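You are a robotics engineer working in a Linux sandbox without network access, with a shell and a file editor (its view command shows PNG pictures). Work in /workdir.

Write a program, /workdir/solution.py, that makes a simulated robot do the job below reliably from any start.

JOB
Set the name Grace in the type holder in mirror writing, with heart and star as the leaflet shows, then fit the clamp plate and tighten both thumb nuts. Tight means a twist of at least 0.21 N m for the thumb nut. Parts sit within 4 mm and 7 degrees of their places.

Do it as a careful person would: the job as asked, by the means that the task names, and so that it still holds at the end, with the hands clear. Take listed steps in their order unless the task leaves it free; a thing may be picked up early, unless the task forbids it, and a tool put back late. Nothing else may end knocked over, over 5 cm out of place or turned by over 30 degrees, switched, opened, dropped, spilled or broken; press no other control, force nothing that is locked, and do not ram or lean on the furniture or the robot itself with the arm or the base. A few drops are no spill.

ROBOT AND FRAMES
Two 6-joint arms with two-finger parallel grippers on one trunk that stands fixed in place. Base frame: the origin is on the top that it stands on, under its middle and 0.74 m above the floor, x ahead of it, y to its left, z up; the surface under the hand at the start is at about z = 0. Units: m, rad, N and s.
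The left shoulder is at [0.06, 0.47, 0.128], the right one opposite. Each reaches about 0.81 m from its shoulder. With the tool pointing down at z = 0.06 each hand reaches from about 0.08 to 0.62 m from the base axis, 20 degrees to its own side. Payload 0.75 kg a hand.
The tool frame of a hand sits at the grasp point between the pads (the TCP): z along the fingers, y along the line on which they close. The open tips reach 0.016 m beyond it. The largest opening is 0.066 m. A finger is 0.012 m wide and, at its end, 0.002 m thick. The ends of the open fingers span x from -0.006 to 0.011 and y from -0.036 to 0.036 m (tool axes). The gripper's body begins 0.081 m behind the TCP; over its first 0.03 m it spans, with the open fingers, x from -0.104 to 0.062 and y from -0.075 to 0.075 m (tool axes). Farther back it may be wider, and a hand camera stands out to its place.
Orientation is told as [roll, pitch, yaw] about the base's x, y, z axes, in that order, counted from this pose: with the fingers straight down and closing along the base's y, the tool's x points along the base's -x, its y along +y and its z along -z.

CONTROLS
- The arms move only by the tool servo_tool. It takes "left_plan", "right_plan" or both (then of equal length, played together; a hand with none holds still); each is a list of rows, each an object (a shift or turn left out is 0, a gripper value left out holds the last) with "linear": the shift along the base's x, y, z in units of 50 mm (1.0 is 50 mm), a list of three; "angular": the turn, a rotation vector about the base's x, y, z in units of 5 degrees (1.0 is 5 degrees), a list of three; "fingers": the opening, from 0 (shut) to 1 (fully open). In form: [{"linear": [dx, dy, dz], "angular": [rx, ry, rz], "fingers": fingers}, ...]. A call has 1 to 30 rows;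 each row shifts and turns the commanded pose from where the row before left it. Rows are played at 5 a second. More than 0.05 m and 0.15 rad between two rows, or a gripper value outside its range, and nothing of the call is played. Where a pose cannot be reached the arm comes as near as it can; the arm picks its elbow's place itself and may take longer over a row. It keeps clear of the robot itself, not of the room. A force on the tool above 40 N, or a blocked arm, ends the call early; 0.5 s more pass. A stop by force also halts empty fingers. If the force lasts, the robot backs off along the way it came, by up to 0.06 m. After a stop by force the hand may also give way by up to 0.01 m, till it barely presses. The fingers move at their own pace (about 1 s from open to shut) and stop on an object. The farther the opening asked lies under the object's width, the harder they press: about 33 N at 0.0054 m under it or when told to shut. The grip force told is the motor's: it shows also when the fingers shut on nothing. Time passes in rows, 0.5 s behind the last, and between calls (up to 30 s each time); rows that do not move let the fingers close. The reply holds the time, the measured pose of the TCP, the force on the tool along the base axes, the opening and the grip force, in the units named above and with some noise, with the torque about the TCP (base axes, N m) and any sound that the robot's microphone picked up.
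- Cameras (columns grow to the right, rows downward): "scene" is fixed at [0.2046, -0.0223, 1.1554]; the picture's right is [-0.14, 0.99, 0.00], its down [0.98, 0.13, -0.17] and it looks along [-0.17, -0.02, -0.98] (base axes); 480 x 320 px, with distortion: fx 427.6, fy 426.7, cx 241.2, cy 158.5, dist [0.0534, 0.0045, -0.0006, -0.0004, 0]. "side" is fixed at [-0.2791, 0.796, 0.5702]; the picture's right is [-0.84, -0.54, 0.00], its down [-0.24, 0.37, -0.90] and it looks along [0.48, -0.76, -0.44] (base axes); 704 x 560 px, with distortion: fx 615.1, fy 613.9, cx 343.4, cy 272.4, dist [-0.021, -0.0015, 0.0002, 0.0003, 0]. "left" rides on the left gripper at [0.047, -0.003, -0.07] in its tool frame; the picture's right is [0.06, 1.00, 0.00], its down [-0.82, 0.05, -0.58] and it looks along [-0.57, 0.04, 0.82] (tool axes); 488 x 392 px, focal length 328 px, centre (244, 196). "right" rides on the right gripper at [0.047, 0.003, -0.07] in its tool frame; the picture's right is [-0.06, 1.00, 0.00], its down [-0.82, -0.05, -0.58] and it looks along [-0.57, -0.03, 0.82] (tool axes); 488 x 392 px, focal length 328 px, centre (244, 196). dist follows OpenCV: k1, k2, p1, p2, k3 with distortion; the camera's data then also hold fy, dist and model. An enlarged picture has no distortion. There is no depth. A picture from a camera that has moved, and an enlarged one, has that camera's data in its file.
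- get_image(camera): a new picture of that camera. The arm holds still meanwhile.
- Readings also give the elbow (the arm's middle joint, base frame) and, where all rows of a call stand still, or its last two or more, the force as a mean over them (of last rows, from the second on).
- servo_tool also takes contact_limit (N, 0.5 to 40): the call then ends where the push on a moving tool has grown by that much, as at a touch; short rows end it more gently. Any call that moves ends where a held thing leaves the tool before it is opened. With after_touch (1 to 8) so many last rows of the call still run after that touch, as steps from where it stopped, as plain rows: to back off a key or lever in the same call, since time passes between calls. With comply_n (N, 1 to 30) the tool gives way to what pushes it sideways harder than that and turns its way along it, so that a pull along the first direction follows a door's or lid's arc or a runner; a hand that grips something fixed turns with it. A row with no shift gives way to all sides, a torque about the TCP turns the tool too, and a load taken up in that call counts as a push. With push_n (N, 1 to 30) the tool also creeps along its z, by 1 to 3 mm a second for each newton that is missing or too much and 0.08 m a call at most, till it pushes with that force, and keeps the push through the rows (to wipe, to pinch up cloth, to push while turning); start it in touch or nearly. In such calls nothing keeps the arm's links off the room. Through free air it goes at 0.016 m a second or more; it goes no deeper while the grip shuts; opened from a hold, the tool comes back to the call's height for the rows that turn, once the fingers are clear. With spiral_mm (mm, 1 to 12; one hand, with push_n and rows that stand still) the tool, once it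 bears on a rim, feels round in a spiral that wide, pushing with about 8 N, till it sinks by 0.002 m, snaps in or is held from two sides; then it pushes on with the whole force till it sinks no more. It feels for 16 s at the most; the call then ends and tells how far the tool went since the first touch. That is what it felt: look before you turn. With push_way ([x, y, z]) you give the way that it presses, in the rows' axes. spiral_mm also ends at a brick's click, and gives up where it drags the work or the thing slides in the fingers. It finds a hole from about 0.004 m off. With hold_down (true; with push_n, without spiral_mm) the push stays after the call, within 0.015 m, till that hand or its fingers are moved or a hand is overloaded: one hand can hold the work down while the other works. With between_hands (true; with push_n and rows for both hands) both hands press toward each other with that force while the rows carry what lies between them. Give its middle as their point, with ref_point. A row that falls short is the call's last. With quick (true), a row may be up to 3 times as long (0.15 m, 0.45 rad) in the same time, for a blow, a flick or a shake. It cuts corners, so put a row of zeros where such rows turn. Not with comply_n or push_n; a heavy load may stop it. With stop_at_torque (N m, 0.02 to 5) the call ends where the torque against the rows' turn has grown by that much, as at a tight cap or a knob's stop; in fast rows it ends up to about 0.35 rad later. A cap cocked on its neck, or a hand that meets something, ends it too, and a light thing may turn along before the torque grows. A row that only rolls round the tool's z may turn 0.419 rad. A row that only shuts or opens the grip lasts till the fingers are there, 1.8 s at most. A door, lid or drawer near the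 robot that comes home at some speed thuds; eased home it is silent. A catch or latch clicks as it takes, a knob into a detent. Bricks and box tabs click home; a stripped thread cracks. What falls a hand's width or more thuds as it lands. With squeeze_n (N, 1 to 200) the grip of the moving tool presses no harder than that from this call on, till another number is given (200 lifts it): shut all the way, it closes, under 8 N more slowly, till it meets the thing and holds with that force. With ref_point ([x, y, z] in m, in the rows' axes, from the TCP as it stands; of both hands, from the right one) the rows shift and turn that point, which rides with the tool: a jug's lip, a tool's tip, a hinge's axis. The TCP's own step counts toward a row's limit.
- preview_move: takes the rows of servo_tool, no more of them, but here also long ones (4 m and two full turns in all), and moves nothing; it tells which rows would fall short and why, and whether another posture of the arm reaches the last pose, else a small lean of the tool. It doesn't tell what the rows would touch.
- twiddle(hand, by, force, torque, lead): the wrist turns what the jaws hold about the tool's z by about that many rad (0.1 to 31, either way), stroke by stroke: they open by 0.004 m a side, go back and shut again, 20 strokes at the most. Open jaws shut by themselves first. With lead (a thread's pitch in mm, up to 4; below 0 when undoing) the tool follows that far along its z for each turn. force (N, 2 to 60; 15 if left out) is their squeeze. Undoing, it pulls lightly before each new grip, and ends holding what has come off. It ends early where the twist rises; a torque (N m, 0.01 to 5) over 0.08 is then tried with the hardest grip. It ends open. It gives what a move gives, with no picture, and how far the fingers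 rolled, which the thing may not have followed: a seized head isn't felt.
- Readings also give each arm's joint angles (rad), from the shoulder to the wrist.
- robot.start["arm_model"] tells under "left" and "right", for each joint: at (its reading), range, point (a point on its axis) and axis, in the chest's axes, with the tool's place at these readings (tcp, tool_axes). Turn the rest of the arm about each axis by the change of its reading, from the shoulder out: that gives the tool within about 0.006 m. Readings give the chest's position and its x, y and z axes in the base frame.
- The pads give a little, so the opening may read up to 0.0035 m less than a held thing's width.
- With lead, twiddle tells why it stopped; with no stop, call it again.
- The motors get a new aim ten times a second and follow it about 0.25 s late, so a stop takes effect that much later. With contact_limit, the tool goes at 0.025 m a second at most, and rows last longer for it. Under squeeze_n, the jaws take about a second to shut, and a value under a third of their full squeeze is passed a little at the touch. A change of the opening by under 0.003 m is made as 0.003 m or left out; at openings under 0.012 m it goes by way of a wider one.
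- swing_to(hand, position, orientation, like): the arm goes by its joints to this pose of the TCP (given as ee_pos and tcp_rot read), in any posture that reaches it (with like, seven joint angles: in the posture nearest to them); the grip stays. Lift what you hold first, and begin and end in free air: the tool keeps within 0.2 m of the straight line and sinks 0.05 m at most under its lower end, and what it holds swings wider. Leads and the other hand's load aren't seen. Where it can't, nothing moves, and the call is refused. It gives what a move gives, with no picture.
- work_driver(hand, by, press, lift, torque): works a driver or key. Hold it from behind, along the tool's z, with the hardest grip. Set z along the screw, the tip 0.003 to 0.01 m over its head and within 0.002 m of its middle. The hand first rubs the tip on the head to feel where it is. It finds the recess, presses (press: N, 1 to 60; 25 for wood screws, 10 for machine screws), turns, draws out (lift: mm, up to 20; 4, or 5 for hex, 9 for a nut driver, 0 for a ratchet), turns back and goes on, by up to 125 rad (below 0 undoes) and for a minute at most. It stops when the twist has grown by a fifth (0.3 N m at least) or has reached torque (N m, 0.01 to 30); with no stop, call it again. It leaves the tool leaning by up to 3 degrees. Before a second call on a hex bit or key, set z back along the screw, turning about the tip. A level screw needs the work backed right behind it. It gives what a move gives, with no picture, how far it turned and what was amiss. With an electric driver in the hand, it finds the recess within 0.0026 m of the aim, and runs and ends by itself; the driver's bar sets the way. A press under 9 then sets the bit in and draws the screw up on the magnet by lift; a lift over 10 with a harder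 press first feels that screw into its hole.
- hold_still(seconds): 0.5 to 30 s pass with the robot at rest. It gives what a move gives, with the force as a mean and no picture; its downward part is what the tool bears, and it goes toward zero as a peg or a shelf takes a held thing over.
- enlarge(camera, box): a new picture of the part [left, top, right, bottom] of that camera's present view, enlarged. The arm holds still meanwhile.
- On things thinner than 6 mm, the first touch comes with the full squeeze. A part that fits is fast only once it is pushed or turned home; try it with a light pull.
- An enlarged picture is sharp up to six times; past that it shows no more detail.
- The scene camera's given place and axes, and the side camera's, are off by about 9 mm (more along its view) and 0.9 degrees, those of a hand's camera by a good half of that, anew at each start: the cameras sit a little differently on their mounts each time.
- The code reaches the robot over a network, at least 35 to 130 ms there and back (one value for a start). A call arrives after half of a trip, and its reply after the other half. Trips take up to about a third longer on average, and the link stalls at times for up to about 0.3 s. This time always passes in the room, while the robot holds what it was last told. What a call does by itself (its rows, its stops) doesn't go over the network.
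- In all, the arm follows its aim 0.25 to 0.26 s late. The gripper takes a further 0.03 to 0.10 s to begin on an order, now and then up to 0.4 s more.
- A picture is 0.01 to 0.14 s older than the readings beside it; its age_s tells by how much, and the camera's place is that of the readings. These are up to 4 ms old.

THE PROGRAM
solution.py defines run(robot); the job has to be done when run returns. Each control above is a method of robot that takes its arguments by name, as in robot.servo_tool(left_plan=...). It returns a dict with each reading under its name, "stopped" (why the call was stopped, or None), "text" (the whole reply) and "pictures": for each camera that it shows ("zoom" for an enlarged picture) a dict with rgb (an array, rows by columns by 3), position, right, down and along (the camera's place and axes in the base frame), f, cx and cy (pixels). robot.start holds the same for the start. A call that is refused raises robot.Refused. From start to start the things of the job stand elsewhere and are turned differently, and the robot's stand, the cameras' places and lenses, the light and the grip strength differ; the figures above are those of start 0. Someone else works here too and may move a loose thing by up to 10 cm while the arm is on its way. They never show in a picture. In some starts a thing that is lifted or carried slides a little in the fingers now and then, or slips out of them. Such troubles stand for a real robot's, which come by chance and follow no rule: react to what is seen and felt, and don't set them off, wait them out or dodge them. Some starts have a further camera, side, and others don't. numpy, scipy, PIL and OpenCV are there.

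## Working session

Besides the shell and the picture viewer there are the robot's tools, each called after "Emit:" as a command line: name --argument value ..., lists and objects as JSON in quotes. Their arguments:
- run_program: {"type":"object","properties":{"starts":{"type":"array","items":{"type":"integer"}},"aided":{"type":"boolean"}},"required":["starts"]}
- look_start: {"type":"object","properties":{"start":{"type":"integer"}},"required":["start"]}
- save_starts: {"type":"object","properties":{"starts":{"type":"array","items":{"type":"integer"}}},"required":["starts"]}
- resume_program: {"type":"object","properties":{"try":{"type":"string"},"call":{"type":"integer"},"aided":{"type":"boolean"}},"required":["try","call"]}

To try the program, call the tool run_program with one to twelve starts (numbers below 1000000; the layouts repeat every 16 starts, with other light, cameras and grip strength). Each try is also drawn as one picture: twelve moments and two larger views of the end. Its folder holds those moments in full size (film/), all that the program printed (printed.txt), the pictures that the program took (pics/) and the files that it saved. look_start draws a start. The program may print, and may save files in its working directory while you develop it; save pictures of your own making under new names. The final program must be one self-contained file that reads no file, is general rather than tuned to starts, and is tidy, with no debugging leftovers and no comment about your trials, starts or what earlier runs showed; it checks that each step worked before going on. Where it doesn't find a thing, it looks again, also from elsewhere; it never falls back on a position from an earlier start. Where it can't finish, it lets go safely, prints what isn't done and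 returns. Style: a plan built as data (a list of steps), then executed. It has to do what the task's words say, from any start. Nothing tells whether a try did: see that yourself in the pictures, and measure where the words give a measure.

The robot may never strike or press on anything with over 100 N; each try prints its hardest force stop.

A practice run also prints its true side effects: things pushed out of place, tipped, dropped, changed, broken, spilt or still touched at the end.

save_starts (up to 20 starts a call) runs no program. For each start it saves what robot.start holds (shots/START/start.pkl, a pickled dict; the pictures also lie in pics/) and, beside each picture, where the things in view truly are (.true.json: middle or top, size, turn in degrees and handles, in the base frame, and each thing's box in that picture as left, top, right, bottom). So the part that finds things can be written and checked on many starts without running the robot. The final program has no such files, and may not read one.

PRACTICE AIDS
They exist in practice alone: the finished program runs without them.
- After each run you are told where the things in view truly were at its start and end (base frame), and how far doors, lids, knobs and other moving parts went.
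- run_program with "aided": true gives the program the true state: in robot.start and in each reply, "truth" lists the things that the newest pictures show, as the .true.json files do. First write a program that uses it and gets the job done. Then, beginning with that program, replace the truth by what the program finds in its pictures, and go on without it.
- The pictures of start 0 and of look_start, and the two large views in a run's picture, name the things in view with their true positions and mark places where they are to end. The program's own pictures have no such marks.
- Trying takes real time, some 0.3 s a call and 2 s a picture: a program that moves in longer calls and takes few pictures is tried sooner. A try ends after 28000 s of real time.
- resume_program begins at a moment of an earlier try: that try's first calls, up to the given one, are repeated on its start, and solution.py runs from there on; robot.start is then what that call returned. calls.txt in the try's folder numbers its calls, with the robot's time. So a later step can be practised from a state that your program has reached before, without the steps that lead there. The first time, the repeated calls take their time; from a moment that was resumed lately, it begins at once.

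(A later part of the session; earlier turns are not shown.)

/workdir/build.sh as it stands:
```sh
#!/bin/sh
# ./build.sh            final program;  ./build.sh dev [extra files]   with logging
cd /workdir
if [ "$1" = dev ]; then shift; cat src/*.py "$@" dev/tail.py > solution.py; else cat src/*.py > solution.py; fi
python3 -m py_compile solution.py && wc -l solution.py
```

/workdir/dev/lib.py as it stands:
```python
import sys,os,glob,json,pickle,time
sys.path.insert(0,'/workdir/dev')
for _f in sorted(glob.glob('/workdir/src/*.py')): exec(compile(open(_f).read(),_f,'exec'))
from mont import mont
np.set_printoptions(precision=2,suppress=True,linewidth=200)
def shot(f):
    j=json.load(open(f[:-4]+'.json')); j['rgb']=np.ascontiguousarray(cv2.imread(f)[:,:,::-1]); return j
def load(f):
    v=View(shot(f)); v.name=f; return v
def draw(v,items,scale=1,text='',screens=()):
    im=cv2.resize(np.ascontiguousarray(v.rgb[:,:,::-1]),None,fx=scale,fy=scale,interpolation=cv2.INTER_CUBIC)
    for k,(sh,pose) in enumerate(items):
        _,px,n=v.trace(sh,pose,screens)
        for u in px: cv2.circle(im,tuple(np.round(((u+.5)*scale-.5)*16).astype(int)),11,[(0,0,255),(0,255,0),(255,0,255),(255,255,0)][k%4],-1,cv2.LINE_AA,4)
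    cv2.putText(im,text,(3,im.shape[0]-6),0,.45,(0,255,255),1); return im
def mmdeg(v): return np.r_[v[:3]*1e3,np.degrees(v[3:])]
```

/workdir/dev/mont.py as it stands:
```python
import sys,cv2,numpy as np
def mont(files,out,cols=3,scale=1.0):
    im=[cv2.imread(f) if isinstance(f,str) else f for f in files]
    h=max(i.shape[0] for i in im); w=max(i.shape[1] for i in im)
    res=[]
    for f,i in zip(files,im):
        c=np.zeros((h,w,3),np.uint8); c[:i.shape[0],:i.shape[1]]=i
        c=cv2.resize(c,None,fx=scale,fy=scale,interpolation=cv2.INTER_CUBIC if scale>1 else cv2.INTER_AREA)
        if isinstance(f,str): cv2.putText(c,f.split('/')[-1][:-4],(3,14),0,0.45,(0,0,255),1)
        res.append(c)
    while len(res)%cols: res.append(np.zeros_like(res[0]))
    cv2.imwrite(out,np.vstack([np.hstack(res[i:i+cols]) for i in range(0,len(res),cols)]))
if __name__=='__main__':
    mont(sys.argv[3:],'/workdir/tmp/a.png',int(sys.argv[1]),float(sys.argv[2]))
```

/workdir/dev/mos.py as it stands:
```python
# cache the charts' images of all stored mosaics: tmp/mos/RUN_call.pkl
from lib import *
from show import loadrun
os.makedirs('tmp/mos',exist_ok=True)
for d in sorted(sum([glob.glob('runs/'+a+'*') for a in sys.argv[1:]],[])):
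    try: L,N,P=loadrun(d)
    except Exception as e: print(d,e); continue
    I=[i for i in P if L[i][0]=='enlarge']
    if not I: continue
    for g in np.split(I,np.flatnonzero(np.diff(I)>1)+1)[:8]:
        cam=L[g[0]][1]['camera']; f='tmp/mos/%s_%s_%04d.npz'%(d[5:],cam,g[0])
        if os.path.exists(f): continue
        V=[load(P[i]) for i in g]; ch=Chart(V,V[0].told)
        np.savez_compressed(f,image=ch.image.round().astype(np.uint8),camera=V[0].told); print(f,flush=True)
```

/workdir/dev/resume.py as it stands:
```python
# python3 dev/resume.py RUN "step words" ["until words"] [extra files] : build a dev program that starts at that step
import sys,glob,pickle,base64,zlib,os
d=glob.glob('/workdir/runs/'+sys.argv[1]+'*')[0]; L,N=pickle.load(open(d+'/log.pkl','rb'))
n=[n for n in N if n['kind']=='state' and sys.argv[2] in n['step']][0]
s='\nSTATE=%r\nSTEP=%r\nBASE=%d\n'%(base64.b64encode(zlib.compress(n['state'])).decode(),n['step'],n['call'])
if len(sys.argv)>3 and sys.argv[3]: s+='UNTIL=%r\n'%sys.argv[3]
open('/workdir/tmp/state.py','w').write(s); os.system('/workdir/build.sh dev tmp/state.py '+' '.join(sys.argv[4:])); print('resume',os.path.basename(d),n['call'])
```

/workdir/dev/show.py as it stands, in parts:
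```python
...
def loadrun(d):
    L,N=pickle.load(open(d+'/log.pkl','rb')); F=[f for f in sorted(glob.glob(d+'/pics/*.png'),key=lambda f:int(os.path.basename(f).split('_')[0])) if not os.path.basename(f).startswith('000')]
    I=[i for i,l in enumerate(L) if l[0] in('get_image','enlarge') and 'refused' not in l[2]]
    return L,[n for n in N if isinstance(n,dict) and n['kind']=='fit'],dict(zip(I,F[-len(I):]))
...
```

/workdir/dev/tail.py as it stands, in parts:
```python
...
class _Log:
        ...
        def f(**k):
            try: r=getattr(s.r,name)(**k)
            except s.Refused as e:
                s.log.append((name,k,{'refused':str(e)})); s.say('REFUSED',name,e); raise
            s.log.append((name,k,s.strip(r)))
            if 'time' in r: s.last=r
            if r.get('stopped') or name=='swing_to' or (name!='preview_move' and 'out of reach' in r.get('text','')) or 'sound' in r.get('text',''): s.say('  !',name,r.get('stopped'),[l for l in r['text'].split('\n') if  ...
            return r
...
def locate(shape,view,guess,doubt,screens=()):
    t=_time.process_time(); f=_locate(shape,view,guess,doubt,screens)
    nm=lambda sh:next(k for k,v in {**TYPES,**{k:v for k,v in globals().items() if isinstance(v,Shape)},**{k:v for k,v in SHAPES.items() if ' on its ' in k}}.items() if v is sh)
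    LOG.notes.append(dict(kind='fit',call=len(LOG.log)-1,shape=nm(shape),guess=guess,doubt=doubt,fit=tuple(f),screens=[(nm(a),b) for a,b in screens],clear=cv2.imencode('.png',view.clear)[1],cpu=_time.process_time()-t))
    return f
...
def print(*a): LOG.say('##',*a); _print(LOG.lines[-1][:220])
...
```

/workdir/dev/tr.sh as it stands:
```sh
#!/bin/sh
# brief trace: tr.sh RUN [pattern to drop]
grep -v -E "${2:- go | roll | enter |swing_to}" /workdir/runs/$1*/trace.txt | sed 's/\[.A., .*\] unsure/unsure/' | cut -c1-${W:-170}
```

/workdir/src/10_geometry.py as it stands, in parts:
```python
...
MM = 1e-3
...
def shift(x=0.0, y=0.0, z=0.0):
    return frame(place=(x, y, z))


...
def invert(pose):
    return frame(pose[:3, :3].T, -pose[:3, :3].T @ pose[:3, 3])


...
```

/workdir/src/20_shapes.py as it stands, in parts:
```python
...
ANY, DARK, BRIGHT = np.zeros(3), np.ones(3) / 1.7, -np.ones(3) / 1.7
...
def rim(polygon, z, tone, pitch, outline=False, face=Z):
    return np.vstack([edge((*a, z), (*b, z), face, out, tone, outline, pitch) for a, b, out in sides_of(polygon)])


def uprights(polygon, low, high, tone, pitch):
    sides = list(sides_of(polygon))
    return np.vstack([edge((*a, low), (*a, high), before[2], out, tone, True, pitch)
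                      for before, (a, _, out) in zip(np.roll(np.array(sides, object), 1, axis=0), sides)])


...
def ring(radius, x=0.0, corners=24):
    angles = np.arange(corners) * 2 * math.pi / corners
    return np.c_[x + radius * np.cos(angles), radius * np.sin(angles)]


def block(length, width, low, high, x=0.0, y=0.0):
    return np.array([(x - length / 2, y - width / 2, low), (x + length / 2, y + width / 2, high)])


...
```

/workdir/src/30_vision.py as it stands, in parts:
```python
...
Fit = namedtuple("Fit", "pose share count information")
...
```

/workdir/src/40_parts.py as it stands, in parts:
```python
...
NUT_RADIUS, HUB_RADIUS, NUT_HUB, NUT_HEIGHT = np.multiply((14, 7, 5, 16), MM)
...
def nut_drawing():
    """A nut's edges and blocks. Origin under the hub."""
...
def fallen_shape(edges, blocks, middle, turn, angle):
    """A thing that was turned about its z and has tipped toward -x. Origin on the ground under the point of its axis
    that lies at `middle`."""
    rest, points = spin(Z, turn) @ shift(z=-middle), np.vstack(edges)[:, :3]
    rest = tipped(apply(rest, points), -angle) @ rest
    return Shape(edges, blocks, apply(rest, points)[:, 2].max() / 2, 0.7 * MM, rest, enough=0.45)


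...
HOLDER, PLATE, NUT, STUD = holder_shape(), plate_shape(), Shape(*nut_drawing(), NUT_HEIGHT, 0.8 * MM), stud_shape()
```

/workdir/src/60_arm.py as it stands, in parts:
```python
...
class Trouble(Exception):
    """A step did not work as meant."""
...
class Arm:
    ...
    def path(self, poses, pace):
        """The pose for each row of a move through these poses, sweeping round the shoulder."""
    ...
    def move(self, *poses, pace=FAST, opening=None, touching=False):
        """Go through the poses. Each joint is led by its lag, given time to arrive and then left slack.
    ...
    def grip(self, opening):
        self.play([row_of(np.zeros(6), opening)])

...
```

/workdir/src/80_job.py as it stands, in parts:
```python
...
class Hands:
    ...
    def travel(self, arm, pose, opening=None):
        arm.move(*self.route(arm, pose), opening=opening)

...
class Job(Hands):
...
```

```bash
cd /workdir && dev/tr.sh 046
```

```text
7 t295 STEP set the type A
33 t310   take_in unsure {'A'} room [0.03 0.14] [array([ 0.26, -0.01]), array([0.46, 0.25])] R0.94 G0.94 B0.94 K0.94 he0.90 st0.81 C0.80 st0.77 C0.76 C0.67 he0.58
39 t341   inspect A on its side [229.  11.  -3.  -0.   0. 169.] {'A': (0.25, 0.24, 0.26), 'side': (0.88, 0.76, 1.0), ' end': (0.6, 0.81, 0.39), 'head': (0.55, 0.57, 0.53)
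60 t374   drag A on its side [-0.11 -0.99  0.  ] [[1.2, -2.5, -0.1], [1.6, -1.3, 9.9], [-0.9, 5.9, 0.5], [1.8, -5.6, 0.7]]
60 t374 ## set the type A: the fingers had no room round A on its side
89 t392   take_in unsure {'A'} room [0.03 0.14] [array([0.19, 0.  ]), array([0.46, 0.25])] R0.95 G0.93 K0.93 he0.90 B0.90 st0.82 C0.80 st0.75 C0.74 st0.56 he0.55
94 t419   inspect A on its side [228. -12.  -2.  -1.   0. 168.] {'A': (0.28, 0.3, 0.26), 'side': (0.9, 0.93, 0.87), ' end': (0.53, 0.54, 0.52), 'head': (0.61, 0.58, 0.63)
109 t446   pick left A on its side True [ -0.8  -0.1 -24.7  -0.   -0.6   0.9] 0.0234
122 t468   put_down left yard [2.2, -2.9, 0.9]
138 t486   pick left A on its side True [ -8.6   0.1 -22.   -0.2  41.5   0.1] 0.0202
145 t501   put_down left yard [1.6, -3.0, -0.3]
150 t515   inspect A [467. 261.   2.  -2.  -2.  60.] {'A': (0.88, 0.85, 0.9), 'side': (0.53, 0.53, 0.54), ' end': (0.51, 0.61, 0.4), 'head': (0.53, 0.54, 0.51)}
150 t515   pick right A False [  0.   0.   0.   0. 180.   0.] 0.066
160 t531   pick left A True [  -0.4    0.   -27.7    0.1   -0.2 -179.8] 0.0202
186 t546   take_in unsure set() room [0.04 0.14] [array([ 0.23, -0.02]), array([0.46, 0.25])] K0.93 B0.93 R0.93 G0.92 he0.89 st0.81 C0.79 st0.74 C0.69 st0.56 he0.55
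195 t577   put_down left [1.2, -2.8, 0.4]
206 t594   pick right A True [  -1.3   -0.   -28.1   -0.8    0.8 -179.9] 0.0202
208 t598   hover A0.84 HO0.80 E0.95 C0.00 rowX [-52.4 -35.  -19.2]
226 t613   check A [ 0.3  0.4  0.8  0.1 -0.2 -0.2] A0.80
226 t613 STEP set the type R
226 t613   pick right R False [  0.   0.   0.   0. 180.   0.] 0.0322
237 t629   pick left R True [ -0.3   0.  -28.8  -0.1   0.1  -0.2] 0.0202
245 t643   put_down left [-0.1, -0.3, 0.6]
257 t657   pick right R True [  -1.    -0.1  -26.9   -0.2    0.5 -179.9] 0.0202
259 t661   hover R0.87 HO0.77 C0.96 A0.91 rowX [-52.6 -35.2 -19.2  -1.6]
281 t679   check R [-0.2  0.4  0.8  0.1 -0.3 -0.2] R0.81
281 t679 STEP clear the hands
283 t685 ## Done.
```

```bash
cd /workdir && cat > dev/e15.py <<'E'

# dev: drop the nut on purpose at several places
TRIES=30
_hover0=Job.hover
def _hover1(self,goal,marks):
    arm=self.right
    if arm.load and DROPS:
        dx,dy=DROPS.pop(0); at=lambda x,y:self.world.poses['holder']@shift(x*MM,y*MM)@goal@invert(arm.hold)
        self.travel(arm,at(dx+30,dy)); arm.move(at(dx-40,dy),opening=45*MM); arm.grip(0)
        raise Trouble('dropped on purpose %d %d'%(dx,dy))
    return _hover0(self,goal,marks)
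Job.hover=_hover1
E
echo "DROPS=[(100,70),(60,0),(120,-55),(20,0),(150,30)]" > tmp/drops.py
python3 dev/resume.py 044_start129 "screw on the far" "screw on the far nut" tmp/drops.py dev/e15.py
```

```text
1703 solution.py
resume 044_start129 587
```

Emit:
resume_program --try "044_start129" --call 587

```text
start 129: the program ran to its end; ended at 2297 s after 1129 calls; force stops 2, the hardest at 53 N; side effects: none; picture: runs/047_start129/film.png
truly, at the start (base frame, m): star type middle [0.237, 0.039, 0.017], turned -94.0 degrees; letter e type middle [0.297, 0.145, 0.017], turned -97.0 degrees; letter c type middle [0.341, 0.031, 0.017], turned -94.0 degrees; letter a type middle [0.349, 0.141, 0.017], turned -97.0 degrees; letter r type middle [0.246, 0.149, 0.017], turned -97.0 degrees; letter g type middle [0.293, 0.09, 0.017], turned -91.0 degrees; heart type middle [0.241, 0.094, 0.017], turned -91.0 degrees; clamp plate middle [0.43, -0.334, 0.016], turned 63.0 degrees; thumb nut middle [0.209, -0.381, 0.008], turned 22.0 degrees; thumb nut middle [0.137, -0.309, 0.008], turned -105.0 degrees; letter b type middle [0.345, 0.086, 0.017], turned -91.0 degrees; letter k type middle [0.289, 0.035, 0.017], turned -94.0 degrees; type case middle [0.293, 0.09, 0.004], turned -94.0 degrees; type holder middle [0.3, -0.263, 0.024], turned -90.0 degrees; plate rest middle [0.432, -0.247, 0.007], turned -97.0 degrees; leaflet middle [0.632, -0.19, 0.133], turned -94.0 degrees
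truly, at the end (base frame, m): star type middle [0.301, -0.146, 0.03], turned -90.0 degrees; letter e type middle [0.301, -0.163, 0.03], turned -90.0 degrees; letter c type middle [0.3, -0.179, 0.03], turned -90.0 degrees; letter a type middle [0.301, -0.197, 0.03], turned -90.0 degrees; letter r type middle [0.301, -0.215, 0.03], turned -90.0 degrees; letter g type middle [0.301, -0.232, 0.03], turned -90.0 degrees; heart type middle [0.301, -0.253, 0.03], turned -90.0 degrees; clamp plate middle [0.202, -0.312, 0.003], turned 94.0 degrees; thumb nut middle [0.096, -0.234, 0.008], turned -15.0 degrees; thumb nut middle [0.137, -0.309, 0.008], turned -105.0 degrees; type holder middle [0.3, -0.262, 0.024], turned -90.0 degrees; type case middle [0.293, 0.09, 0.004], turned -94.0 degrees; plate rest middle [0.428, -0.249, 0.007], turned -97.0 degrees; letter b type middle [0.345, 0.086, 0.017], turned -91.0 degrees; letter k type middle [0.289, 0.035, 0.017], turned -94.0 degrees
3 t729 ## screw on the far nut: far nut is not where it was
53 t817 ## screw on the far nut: dropped on purpose 100 70
96 t883 ## screw on the far nut: dropped on purpose 60 0
202 t1039 ## screw on the far nut: far nut on its rim is not where it was
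316 t1205 ## screw on the far nut: the left arm was stopped: stopped in row 27 (left hand): the held thing left the tool; the commanded pose is now the measured one
359 t1267 ## screw on the far nut: the left arm was stopped: stopped in row 6 (left hand): the force on the tool passed its limit at 52 N (the readings are from after the stop); the commanded pose is now the measured one
378 t1291 ## screw on the far nut: the left arm was stopped: stopped in row 5 (left hand): the force on the tool passed its limit at 53 N (the readings are from after the stop); the commanded pose is now the measured one
387 t1303 ## screw on the far nut: far nut is not where it was
579 t1598 ## screw on the far nut: dropped on purpose 120 -55
606 t1635 ## screw on the far nut: it is not clear how far nut lies
632 t1667 ## screw on the far nut: it is not clear how far nut lies
658 t1700 ## screw on the far nut: it is not clear how far nut lies
684 t1732 ## screw on the far nut: it is not clear how far nut lies
710 t1765 ## screw on the far nut: it is not clear how far nut lies
736 t1798 ## screw on the far nut: it is not clear how far nut lies
762 t1831 ## screw on the far nut: it is not clear how far nut lies
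788 t1864 ## screw on the far nut: it is not clear how far nut lies
814 t1898 ## screw on the far nut: it is not clear how far nut lies
840 t1932 ## screw on the far nut: it is not clear how far nut lies
866 t1964 ## screw on the far nut: it is not clear how far nut lies
892 t1996 ## screw on the far nut: it is not clear how far nut lies
918 t2028 ## screw on the far nut: it is not clear how far nut lies
944 t2060 ## screw on the far nut: it is not clear how far nut lies
970 t2092 ## screw on the far nut: it is not clear how far nut lies
996 t2125 ## screw on the far nut: it is not clear how far nut lies
1022 t2157 ## screw on the far nut: it is not clear how far nut lies
1048 t2189 ## screw on the far nut: it is not clear how far nut lies
1074 t2221 ## screw on the far nut: it is not clear how far nut lies
1100 t2253 ## screw on the far nut: it is not clear how far nut lies
1127 t2288 ## screw on the far nut: it is not clear how far nut lies
1129 t2297 ## Not done: screw on the far nut
calls 1130 time 2297.2 cpu 327.2
```

```bash
cd /workdir && W=230 dev/tr.sh 047 " go | roll | enter |swing_to| stroke "
```

```text
0 t726 STEP screw on the far nut
3 t729 ## screw on the far nut: far nut is not where it was
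7 t736   ! servo_tool None []
28 t757   take_in unsure {'far nut'} room [0.06 0.15] [array([ 0.16, -0.02]), array([0.39, 0.34])] K0.89 st0.85 st0.84 B0.82 he0.81 R0.75 A0.74 C0.70 G0.70 he0.61 he0.56
31 t774   ! servo_tool None []
34 t780   inspect far nut [ -57. -118.    3.   -2.    1.  -28.] {'NUT': (1.0, 1.0, 1.0), ' rim': (0.47, 0.5, 0.43), 'head': (0.63, 0.63, 0.63)}
49 t805   pick right far nut True [ -1.   -0.  -20.3  -0.    0.  179.3] 0.0265
53 t817 ## screw on the far nut: dropped on purpose 100 70
75 t832   take_in unsure {'far nut'} room [0.06 0.15] [array([ 0.16, -0.02]), array([0.39, 0.34])] K0.89 st0.85 st0.84 B0.82 he0.81 R0.75 A0.75 G0.70 C0.70 he0.61 he0.56
80 t854   inspect far nut [ 379. -231.   -1.    2.    1.   92.] {'NUT': (0.99, 1.0, 0.98), ' rim': (0.49, 0.49, 0.48), 'head': (0.68, 0.75, 0.6)}
93 t876   pick right far nut True [ -1.2  -0.  -20.   -0.1   0.   20. ] 0.0269
96 t883 ## screw on the far nut: dropped on purpose 60 0
118 t899   take_in unsure {'far nut'} room [0.06 0.15] [array([ 0.16, -0.02]), array([0.39, 0.34])] K0.89 st0.85 st0.84 B0.82 he0.81 R0.75 A0.75 G0.70 C0.70 he0.61 he0.56
123 t921   inspect far nut on its rim [ 355. -334.   -2.   -0.   -1.  178.] {'NUT': (0.46, 0.49, 0.43), ' rim': (0.82, 0.85, 0.78), 'head': (0.41, 0.36, 0.45)}
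123 t921   pick left far nut on its rim False [  0.   0.   0.   0. 180.   0.] 0.0402
133 t936   pick right far nut on its rim True [  -1.     0.   -24.8    0.2   -0.  -179.9] 0.0269
150 t942   take_in unsure {'far nut'} room [0.06 0.15] [array([ 0.16, -0.02]), array([0.39, 0.34])] K0.89 st0.85 st0.85 B0.82 he0.81 R0.75 A0.75 G0.70 C0.70 he0.61 he0.56
158 t968   put_down right [2.8, 1.9, 1.2]
163 t984   inspect far nut on its rim [158. -22.   2.  -0.   0. -91.] {'NUT': (0.49, 0.48, 0.5), ' rim': (0.88, 0.88, 0.88), 'head': (0.49, 0.51, 0.48)}
178 t1006   pick left far nut on its rim True [ -0.5  -0.  -26.7  -0.3  -0.4   0.3] 0.0265
191 t1026   put_down left yard [1.1, 0.4, -0.9]
202 t1039 ## screw on the far nut: far nut on its rim is not where it was
224 t1054   take_in unsure {'far nut'} room [0.06 0.14] [array([ 0.16, -0.02]), array([0.52, 0.22])] K0.91 st0.85 st0.83 he0.81 B0.79 R0.76 A0.75 C0.71 G0.70 he0.61 he0.56
230 t1079   inspect far nut on its rim [391. 331.   3.   4.   3.  67.] {'NUT': (0.53, 0.54, 0.53), ' rim': (0.92, 0.88, 0.96), 'head': (0.48, 0.49, 0.47)}
246 t1099   pick left far nut on its rim True [   1.1   -0.   -24.5   -0.1   -0.2 -179.3] 0.0269
258 t1112   put_down left yard [0.4, -1.6, 0.9]
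270 t1126   pick left far nut on its rim True [ -8.5  -0.1 -22.    1.2  42.6   0.6] 0.0269
277 t1140   put_down left yard [-0.3, -0.3, -0.3]
282 t1155   inspect far nut [529. 234.   2.   0.   1.  19.] {'NUT': (0.99, 0.98, 1.0), ' rim': (0.51, 0.53, 0.5), 'head': (0.69, 0.68, 0.69)}
282 t1155   pick right far nut False [  0.   0.   0.   0. 180.   0.] 0.0659
295 t1176   pick left far nut True [ -0.7  -0.  -19.4   0.2   0.3 100.2] 0.0269
314 t1190   take_in unsure set() room [0.06 0.15] [array([ 0.16, -0.02]), array([0.39, 0.34])] K0.92 st0.85 st0.81 he0.80 B0.79 R0.74 A0.73 C0.70 G0.68 he0.62 he0.56
316 t1205   ! servo_tool stopped in row 27 (left hand): the held thing left the tool; the commanded pose is now the measured one []
316 t1205 ## screw on the far nut: the left arm was stopped: stopped in row 27 (left hand): the held thing left the tool; the commanded pose is now the measured one
339 t1218   take_in unsure {'far nut'} room [0.06 0.14] [array([ 0.16, -0.02]), array([0.4, 0.4])] K0.92 st0.85 st0.81 he0.80 B0.79 R0.74 A0.73 C0.70 G0.68 he0.61 he0.56
345 t1242   inspect far nut [265. 319.  -4.  -1.  -0. 133.] {'NUT': (0.88, 0.89, 0.88), ' rim': (0.56, 0.56, 0.56), 'head': (0.86, 0.88, 0.84)}
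345 t1242   pick right far nut False [  0.   0.   0.   0. 180.   0.] 0.0659
359 t1267   ! servo_tool stopped in row 6 (left hand): the force on the tool passed its limit at 52 N (the readings are from after the stop); the commanded pose is now the measured one []
359 t1267 ## screw on the far nut: the left arm was stopped: stopped in row 6 (left hand): the force on the tool passed its limit at 52 N (the readings are from after the stop); the commanded pose is now the measured one
365 t1276   pick right far nut False [  0.   0.   0.   0. 180.   0.] 0.0659
378 t1291   ! servo_tool stopped in row 5 (left hand): the force on the tool passed its limit at 53 N (the readings are from after the stop); the commanded pose is now the measured one []
378 t1291 ## screw on the far nut: the left arm was stopped: stopped in row 5 (left hand): the force on the tool passed its limit at 53 N (the readings are from after the stop); the commanded pose is now the measured one
384 t1300   pick right far nut False [  0.   0.   0.   0. 180.   0.] 0.0659
387 t1303 ## screw on the far nut: far nut is not where it was
410 t1320   take_in unsure {'far nut'} room [0.06 0.15] [array([ 0.16, -0.02]), array([0.39, 0.4 ])] K0.91 st0.85 st0.81 he0.80 B0.79 R0.74 A0.72 C0.70 G0.68 he0.62 he0.56
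416 t1346   inspect far nut on its head [239. 319.   1.  -0.   0.  55.] {'NUT': (0.88, 0.87, 0.89), ' rim': (0.56, 0.57, 0.55), 'head': (0.89, 0.89, 0.89)}
426 t1358   pick left far nut on its head True [  0.9   0.  -22.7  -0.2   0.1  99.6] 0.0265
438 t1371   put_down left yard [-0.6, -0.1, -1.2]
453 t1388   pick left far nut on its head True [ -6.4  -0.1 -19.8  -0.4  41.6  -0.2] 0.0265
461 t1405   put_down left yard [-0.3, 0.3, -0.2]
466 t1420   inspect far nut on its rim [394. 403.   3.  -2.  -0.  77.] {'NUT': (0.53, 0.59, 0.47), ' rim': (0.88, 0.83, 0.93), 'head': (0.45, 0.44, 0.46)}
480 t1438   pick left far nut on its rim True [   1.     0.   -25.2   -0.8    0.5 -179.7] 0.0269
492 t1450   put_down left yard [-0.2, 0.4, -0.1]
509 t1469   pick left far nut on its rim True [ -7.7  -0.1 -22.6  -0.4  42.5   0.5] 0.0261
516 t1485   put_down left yard [1.5, -1.2, 1.5]
521 t1500   inspect far nut [395. 414.   1.  -1.   0.  60.] {'NUT': (1.0, 1.0, 1.0), ' rim': (0.53, 0.54, 0.52), 'head': (0.7, 0.66, 0.73)}
521 t1500   pick right far nut False [  0.   0.   0.   0. 180.   0.] 0.0659
534 t1521   pick left far nut True [  0.1  -0.  -18.9   0.2   0.3 119.9] 0.0269
552 t1533   take_in unsure set() room [0.06 0.15] [array([ 0.16, -0.02]), array([0.39, 0.34])] K0.89 st0.86 st0.82 he0.81 B0.78 R0.75 A0.72 C0.70 G0.69 he0.61 he0.56
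562 t1569   put_down left [2.2, -1.8, 1.9]
575 t1587   pick right far nut True [ -0.7  -0.  -19.6   0.3  -0.2 139.7] 0.0265
579 t1598 ## screw on the far nut: dropped on purpose 120 -55
601 t1613   take_in unsure {'far nut'} room [0.06 0.15] [array([ 0.16, -0.02]), array([0.39, 0.34])] K0.89 st0.86 st0.82 he0.81 B0.79 R0.75 A0.72 C0.70 G0.69 he0.61 he0.56
606 t1635 ## screw on the far nut: it is not clear how far nut lies
627 t1646   take_in unsure {'far nut'} room [0.06 0.15] [array([ 0.16, -0.02]), array([0.39, 0.34])] K0.89 st0.86 st0.82 he0.81 B0.79 R0.75 A0.72 C0.70 G0.69 he0.61 he0.56
632 t1667 ## screw on the far nut: it is not clear how far nut lies
653 t1679   take_in unsure {'far nut'} room [0.06 0.15] [array([ 0.16, -0.02]), array([0.39, 0.34])] K0.89 st0.86 st0.82 he0.81 B0.79 R0.75 A0.72 C0.69 G0.69 he0.61 he0.56
658 t1700 ## screw on the far nut: it is not clear how far nut lies
679 t1712   take_in unsure {'far nut'} room [0.06 0.15] [array([ 0.16, -0.02]), array([0.39, 0.34])] K0.89 st0.86 st0.82 he0.81 B0.79 R0.75 A0.72 C0.70 G0.69 he0.61 he0.56
684 t1732 ## screw on the far nut: it is not clear how far nut lies
705 t1744   take_in unsure {'far nut'} room [0.06 0.15] [array([ 0.16, -0.02]), array([0.39, 0.34])] K0.89 st0.86 st0.82 he0.81 B0.79 R0.75 A0.72 C0.70 G0.69 he0.61 he0.56
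710 t1765 ## screw on the far nut: it is not clear how far nut lies
731 t1777   take_in unsure {'far nut'} room [0.06 0.15] [array([ 0.16, -0.02]), array([0.39, 0.34])] K0.89 st0.86 st0.82 he0.81 B0.79 R0.75 A0.72 C0.70 G0.69 he0.61 he0.56
736 t1798 ## screw on the far nut: it is not clear how far nut lies
757 t1810   take_in unsure {'far nut'} room [0.06 0.15] [array([ 0.16, -0.02]), array([0.39, 0.34])] K0.89 st0.86 st0.82 he0.81 B0.79 R0.75 A0.72 C0.70 G0.69 he0.61 he0.56
762 t1831 ## screw on the far nut: it is not clear how far nut lies
783 t1843   take_in unsure {'far nut'} room [0.06 0.15] [array([ 0.16, -0.02]), array([0.39, 0.34])] K0.89 st0.86 st0.82 he0.81 B0.79 R0.75 A0.72 C0.69 G0.69 he0.61 he0.56
788 t1864 ## screw on the far nut: it is not clear how far nut lies
809 t1876   take_in unsure {'far nut'} room [0.06 0.15] [array([ 0.16, -0.02]), array([0.39, 0.34])] K0.89 st0.86 st0.82 he0.81 B0.79 R0.75 A0.72 C0.69 G0.69 he0.61 he0.56
814 t1898 ## screw on the far nut: it is not clear how far nut lies
835 t1910   take_in unsure {'far nut'} room [0.06 0.15] [array([ 0.16, -0.02]), array([0.39, 0.34])] K0.89 st0.86 st0.82 he0.81 B0.79 R0.75 A0.72 C0.69 G0.69 he0.61 he0.56
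840 t1932 ## screw on the far nut: it is not clear how far nut lies
861 t1943   take_in unsure {'far nut'} room [0.06 0.15] [array([ 0.16, -0.02]), array([0.39, 0.34])] K0.89 st0.86 st0.82 he0.81 B0.79 R0.75 A0.72 G0.70 C0.70 he0.61 he0.56
866 t1964 ## screw on the far nut: it is not clear how far nut lies
887 t1975   take_in unsure {'far nut'} room [0.06 0.15] [array([ 0.16, -0.02]), array([0.39, 0.34])] K0.89 st0.86 st0.82 he0.81 B0.79 R0.75 A0.72 G0.69 C0.69 he0.61 he0.56
892 t1996 ## screw on the far nut: it is not clear how far nut lies
913 t2008   take_in unsure {'far nut'} room [0.06 0.15] [array([ 0.16, -0.02]), array([0.39, 0.34])] K0.89 st0.86 st0.82 he0.81 B0.79 R0.75 A0.72 C0.70 G0.69 he0.61 he0.56
918 t2028 ## screw on the far nut: it is not clear how far nut lies
939 t2040   take_in unsure {'far nut'} room [0.06 0.15] [array([ 0.16, -0.02]), array([0.39, 0.34])] K0.89 st0.86 st0.82 he0.81 B0.79 R0.75 A0.72 C0.70 G0.69 he0.61 he0.56
944 t2060 ## screw on the far nut: it is not clear how far nut lies
965 t2072   take_in unsure {'far nut'} room [0.06 0.15] [array([ 0.16, -0.02]), array([0.39, 0.34])] K0.90 st0.86 st0.82 he0.81 B0.79 R0.75 A0.72 C0.70 G0.69 he0.61 he0.56
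970 t2092 ## screw on the far nut: it is not clear how far nut lies
991 t2104   take_in unsure {'far nut'} room [0.06 0.15] [array([ 0.16, -0.02]), array([0.39, 0.34])] K0.89 st0.86 st0.82 he0.81 B0.79 R0.75 A0.72 G0.69 C0.69 he0.61 he0.56
996 t2125 ## screw on the far nut: it is not clear how far nut lies
1017 t2137   take_in unsure {'far nut'} room [0.06 0.15] [array([ 0.16, -0.02]), array([0.39, 0.34])] K0.89 st0.86 st0.82 he0.81 B0.79 R0.75 A0.72 C0.70 G0.70 he0.61 he0.56
1022 t2157 ## screw on the far nut: it is not clear how far nut lies
1043 t2169   take_in unsure {'far nut'} room [0.06 0.15] [array([ 0.16, -0.02]), array([0.39, 0.34])] K0.89 st0.86 st0.82 he0.81 B0.79 R0.75 A0.72 C0.70 G0.69 he0.61 he0.56
1048 t2189 ## screw on the far nut: it is not clear how far nut lies
1069 t2200   take_in unsure {'far nut'} room [0.06 0.15] [array([ 0.16, -0.02]), array([0.39, 0.34])] K0.89 st0.86 st0.82 he0.81 B0.79 R0.75 A0.72 C0.69 G0.69 he0.61 he0.56
1074 t2221 ## screw on the far nut: it is not clear how far nut lies
1095 t2233   take_in unsure {'far nut'} room [0.06 0.15] [array([ 0.16, -0.02]), array([0.39, 0.34])] K0.89 st0.86 st0.82 he0.81 B0.79 R0.75 A0.72 C0.70 G0.69 he0.61 he0.56
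1100 t2253 ## screw on the far nut: it is not clear how far nut lies
1122 t2267   take_in unsure {'far nut'} room [0.06 0.15] [array([ 0.16, -0.02]), array([0.39, 0.34])] K0.89 st0.86 st0.82 he0.81 B0.79 R0.75 A0.72 G0.69 C0.69 he0.61 he0.56
1127 t2288 ## screw on the far nut: it is not clear how far nut lies
1127 t2288 STEP clear the hands
1129 t2297 ## Not done: screw on the far nut
```

```bash
cd /workdir && awk '$1>=583 && $1<=612' runs/044_start129/trace.txt | sed 's/\[.A., .*\] unsure/unsure/' | cut -c1-170; head -5 runs/047_start129/calls.txt; ls runs/047_start129 runs/047_start129/film
```

```text
583 t731   go r holder [0. 1. 1.] miss [ 0.7 -0.1  0.1  0.1  0.5  0.2] F [-0.5, -0.4, -1.5] PL0.94 st0.83 E0.95 C0.85 A0.89 R0.95
587 t734   check plate [ 0.2  0.9  1.1 -0.1  0.4  0.1] PL0.88
587 t734 STEP screw on the far nut
592 t741   go r far nut [ 0.3 -0.4 37.8] miss [-0.   0.3  2.  -0.4 -0.1  0.7] F [-0.1, 0.6, 0.8] NU0.92
594 t743   go r far nut [ 0.3 -0.4 19.8] miss [-0.3  0.   0.3 -0.3 -0.   0. ] F [0.0, -0.8, -0.6] NU0.91
597 t745   pick right far nut True [ -0.6   0.  -20.1   0.6   0.5  59.4] 0.0269
599 t749   hover NU0.99 st0.81 E0.81 PL0.85 rowX [-53.5 -35.5 -19.   -1.6  16.7  34.7  55.3]
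601 t751   go r holder [-97.5  12.   36. ] miss [-3.5  0.6  2.4  0.3  0.4 -0.3] F [2.5, 2.7, 1.1] NU1.00 st0.82 E0.81 PL0.81 ST0.89
603 t752   go r holder [-97.5  12.   36. ] miss [-0.7  0.2  0.9  0.2 -0.  -0.3] F [-0.5, 0.2, -0.7] NU0.99 st0.87 E0.86 PL0.81 ST0.88
605 t754   go r holder [-97.5   0.2  23. ] miss [-0.5 -0.1  1.7 -0.2  0.2 -0.3] F [-1.6, -2.4, -0.8] NU0.97 st0.81 E0.83 PL0.95
605 t754   enter [-97.5   0.2  16. ]
607 t756   go r holder [-97.5   0.2  18. ] miss [0.3 0.5 0.5 0.  0.  0. ] F [1.0, 1.9, -0.4] NU0.99 st0.88 E0.85 PL0.98
609 t757   go r holder [-97.5   0.2  12.6] miss [-0.1  1.5  4.5 -1.8  0.1 -0.1] F [0.3, -0.3, 3.3] NU0.91 st0.80 E0.88 PL0.99
611 t758   go r holder [-97.5  -0.3  18. ] miss [-0.4  0.6 -0.5 -0.7 -0.1  0. ] F [1.8, 3.8, 0.6] NU1.00 st0.85 E0.87 PL0.99
1 6.4 s servo_tool
2 12.2 s servo_tool
3 12.3 s get_image
4 12.5 s get_image
5 12.7 s get_image
runs/047_start129:
calls.txt
film
film.png
log.pkl
pics
printed.txt
solution.py
trace.txt

runs/047_start129/film:
00_543s.png
01_674s.png
02_797s.png
03_993s.png
04_1170s.png
05_1321s.png
06_1613s.png
07_1744s.png
08_1876s.png
09_2040s.png
10_2169s.png
11_2297s.png
```

View /workdir/runs/047_start129/film.png

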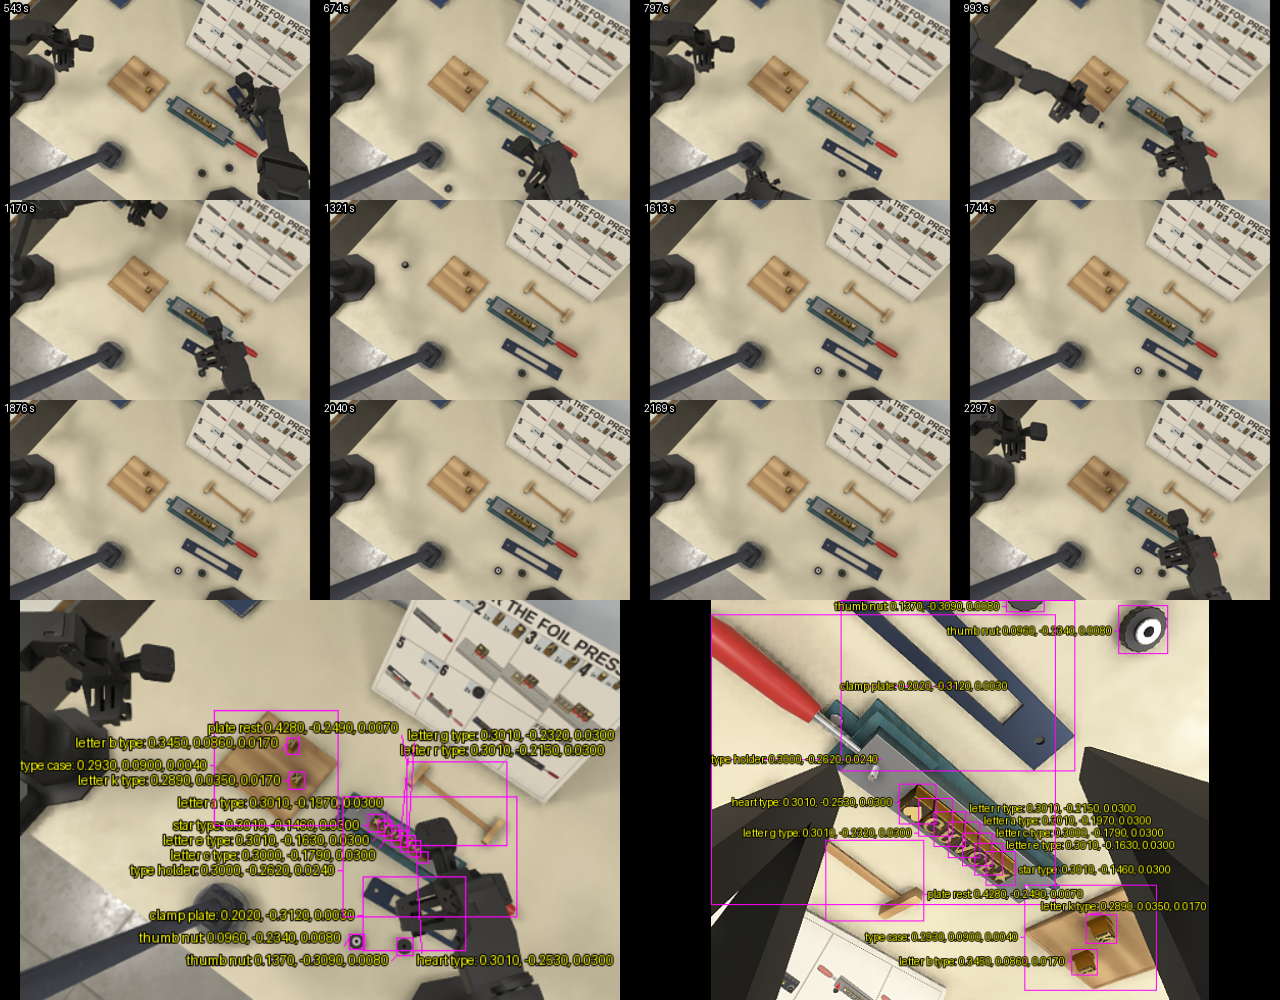

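```bash
cd /workdir; awk '$1>=345 && $1<=380' runs/047_start129/trace.txt | cut -c1-150; python3 - <<'E'
import sys; sys.path.insert(0,'/workdir/dev')
from lib import *
from show import loadrun
L,N,P=loadrun('/workdir/runs/047_start129'); ims=[]
for i in sorted(P):
    if L[i][0]=='get_image' and L[i][1]['camera']!='scene' and (340<=i<=359 or 602<=i<=606 or 654<=i<=658):
        v=load(P[i]); ns=[n for n in N if n['call']==i and n['shape']=='NUT']
        ims.append(draw(v,[(NUT,Fit(*ns[0]['fit']).pose)] if ns and 346<i<360 else [],.8,'%d %s'%(i,(v.told[:3,3]*1e3).round())))
for i in range(350,360):
    if L[i][0]=='servo_tool': print(i,L[i][2]['left_ee_pos'],L[i][2]['left_ft_force'],L[i][2]['left_gripper_width'],len(L[i][1]['left_plan']))
mont(ims[:12],'/workdir/tmp/a.png',4,1)
E
```

```text
345 t1242   inspect far nut [265. 319.  -4.  -1.  -0. 133.] {'NUT': (0.88, 0.89, 0.88), ' rim': (0.56, 0.56, 0.56), 'head': (0.86, 0.88, 0.84)}
345 t1242   pick right far nut False [  0.   0.   0.   0. 180.   0.] 0.0659
351 t1257   go l far nut [-0.4  0.3 37.8] miss [-1.9 -0.5  1.9 -0.4  0.8 -0.4] F [-1.5, 0.2, 0.0] NU0.87
353 t1259   go l far nut [-0.4  0.3 19.8] miss [-1.9 -2.2  2.8 -0.4  0.3 -0.2] F [0.9, 0.5, 11.4] NU0.88
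355 t1260   go l far nut [-0.4  0.3 19.8] miss [-1.9 -1.9  2.7 -0.3  0.3 -0.6] F [-0.4, 4.6, 18.4] NU0.83
359 t1267   ! servo_tool stopped in row 6 (left hand): the force on the tool passed its limit at 52 N (the readings are from after the stop); the comm
359 t1267 ## screw on the far nut: the left arm was stopped: stopped in row 6 (left hand): the force on the tool passed its limit at 52 N (the reading
361 t1269   ! swing_to None []
365 t1276   pick right far nut False [  0.   0.   0.   0. 180.   0.] 0.0659
370 t1282   go l far nut [-0.4  0.3 37.8] miss [-4.2 -1.   2.3 -0.   0.4 -0.4] F [3.4, -1.6, 1.0] NU0.87
372 t1283   go l far nut [-0.4  0.3 37.8] miss [-1.9 -0.8  0.7 -0.3  0.6 -0.5] F [2.2, -2.0, 0.2] NU0.87
374 t1285   go l far nut [-0.4  0.3 19.8] miss [-0.4 -1.3  2.8 -0.1  0.5 -0.2] F [-3.2, 2.2, 13.2] NU0.86
378 t1291   ! servo_tool stopped in row 5 (left hand): the force on the tool passed its limit at 53 N (the readings are from after the stop); the comm
378 t1291 ## screw on the far nut: the left arm was stopped: stopped in row 5 (left hand): the force on the tool passed its limit at 53 N (the reading
380 t1294   ! swing_to None []
350 [0.2618, 0.3192, 0.0334] [-1.5, 0.2, 0.0] 0.0441 9
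352 [0.2634, 0.3204, 0.0163] [0.9, 0.5, 11.4] 0.0445 6
354 [0.2633, 0.3203, 0.0163] [-0.4, 4.6, 18.4] 0.0445 3
356 [0.2604, 0.3175, 0.056] [-0.1, -0.6, -0.3] 0.0441 7
357 [0.2606, 0.3177, 0.056] [0.8, 0.0, 1.2] 0.0 1
358 [0.2629, 0.3186, 0.0351] [2.0, -0.8, -0.9] 0.0 6
359 [0.2638, 0.3178, 0.0322] [-0.6, 0.0, 1.2] 0.0 7
```

View /workdir/tmp/a.png

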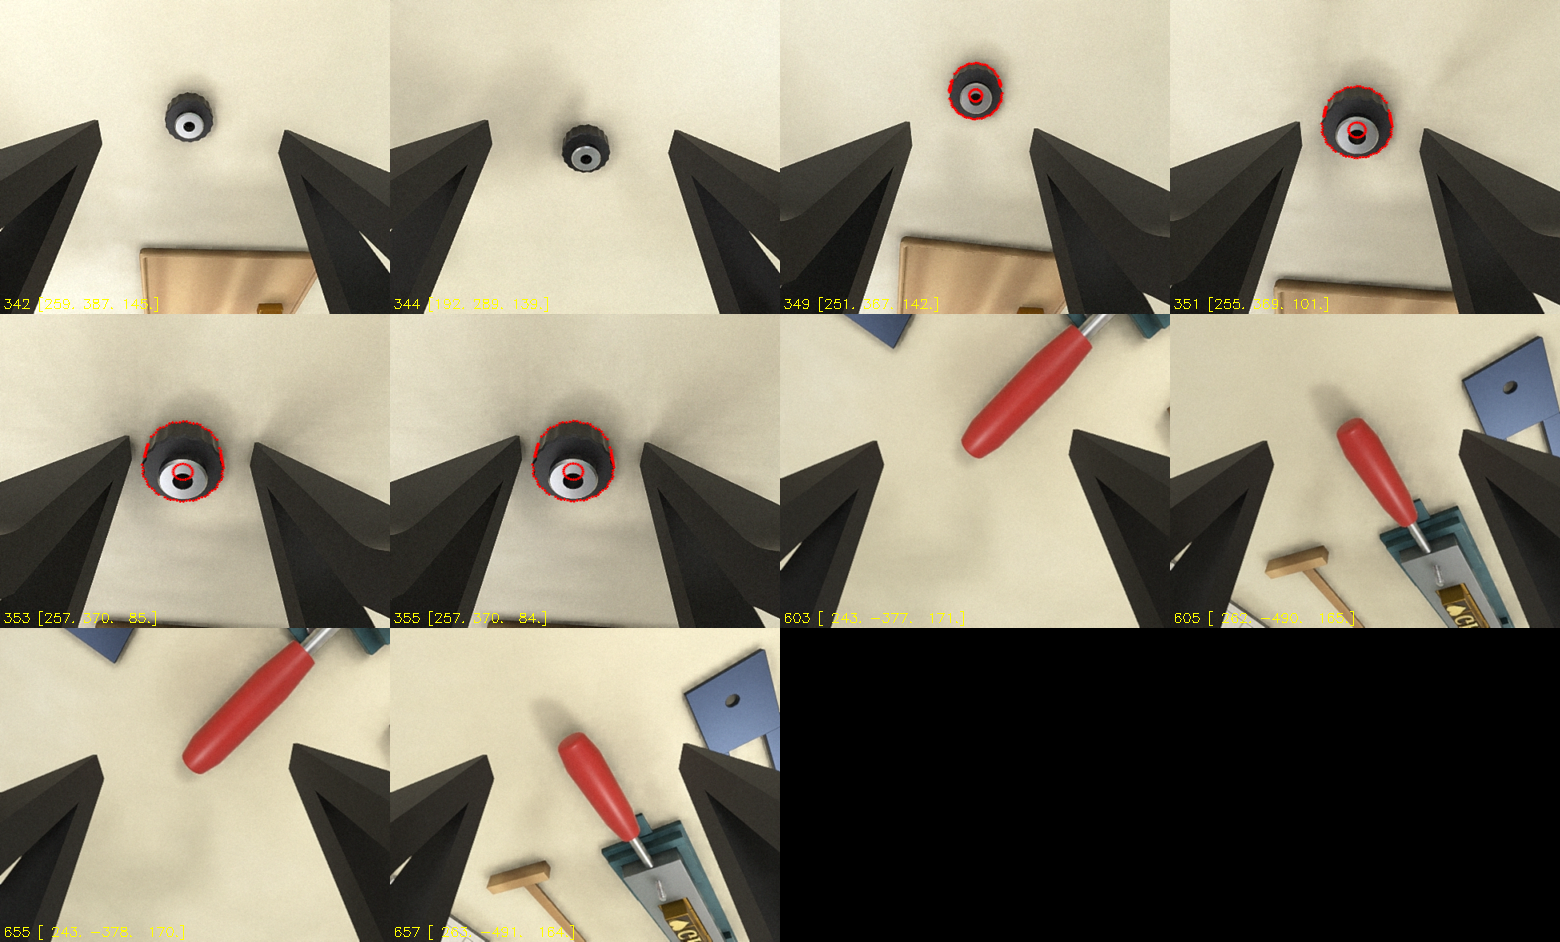

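```bash
cd /workdir && cat > dev/n4.py <<'E'
from lib import *
from show import loadrun,getshape
L,N,P=loadrun('/workdir/runs/047_start129')
def head(r,ang=math.pi):
    edges,blocks=nut_drawing()
    edges+=[rim(ring(r),0,BRIGHT,MM,face=-Z),uprights(ring(r),0,NUT_HUB,ANY,MM),rim(ring(3.3*MM)[::-1],0,BRIGHT,MM,face=-Z)]
    return fallen_shape(edges,blocks+[block(10*MM,10*MM,0,NUT_HUB)],10.5*MM,0,ang)
ims=[]
for call in(345,416):
    ns=[n for n in N if n['call']==call and 'head' in n['shape']][:2]; pics=[i for i in sorted(P) if i<=call][-2:]
    for n,i in zip(ns,pics):
        v=load(P[i]); o=[]
        for r in(7,7.5,8,8.5):
            s=head(r*MM); f=locate(s,v,n['guess'],n['doubt']); o.append((r,round(f.share,2),f.count))
            if r==8: ims.append(draw(v,[(s,f.pose)],3)[200:700,450:950])
        print(call,o)
mont(ims,'tmp/a.png',4,.75)
E
python3 dev/n4.py; python3 dev/mos.py 047 | wc -l; sed -i 's/\[:8\]:/[:int(os.environ.get("M",8))]:/' dev/mos.py; M=14 python3 dev/mos.py 047; ls tmp/mos | grep 047
```

```text
345 [(7, 0.77, 134), (7.5, 0.89, 155), (8, 0.91, 158), (8.5, 0.79, 137)]
345 [(7, 0.7, 121), (7.5, 0.81, 141), (8, 0.95, 165), (8.5, 0.95, 165)]
416 [(7, 0.79, 137), (7.5, 0.93, 161), (8, 0.91, 158), (8.5, 0.77, 134)]
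416 [(7, 0.7, 122), (7.5, 0.79, 137), (8, 0.96, 167), (8.5, 0.94, 163)]
8
tmp/mos/047_start129_scene_0538.npz
tmp/mos/047_start129_scene_0587.npz
tmp/mos/047_start129_scene_0613.npz
tmp/mos/047_start129_scene_0639.npz
tmp/mos/047_start129_scene_0665.npz
tmp/mos/047_start129_scene_0691.npz
034_start102_left_0476.npz
034_start110_right_0473.npz
047_start129_scene_0014.npz
047_start129_scene_0061.npz
047_start129_scene_0104.npz
047_start129_scene_0136.npz
047_start129_scene_0210.npz
047_start129_scene_0300.npz
047_start129_scene_0325.npz
047_start129_scene_0396.npz
047_start129_scene_0538.npz
047_start129_scene_0587.npz
047_start129_scene_0613.npz
047_start129_scene_0639.npz
047_start129_scene_0665.npz
047_start129_scene_0691.npz
```

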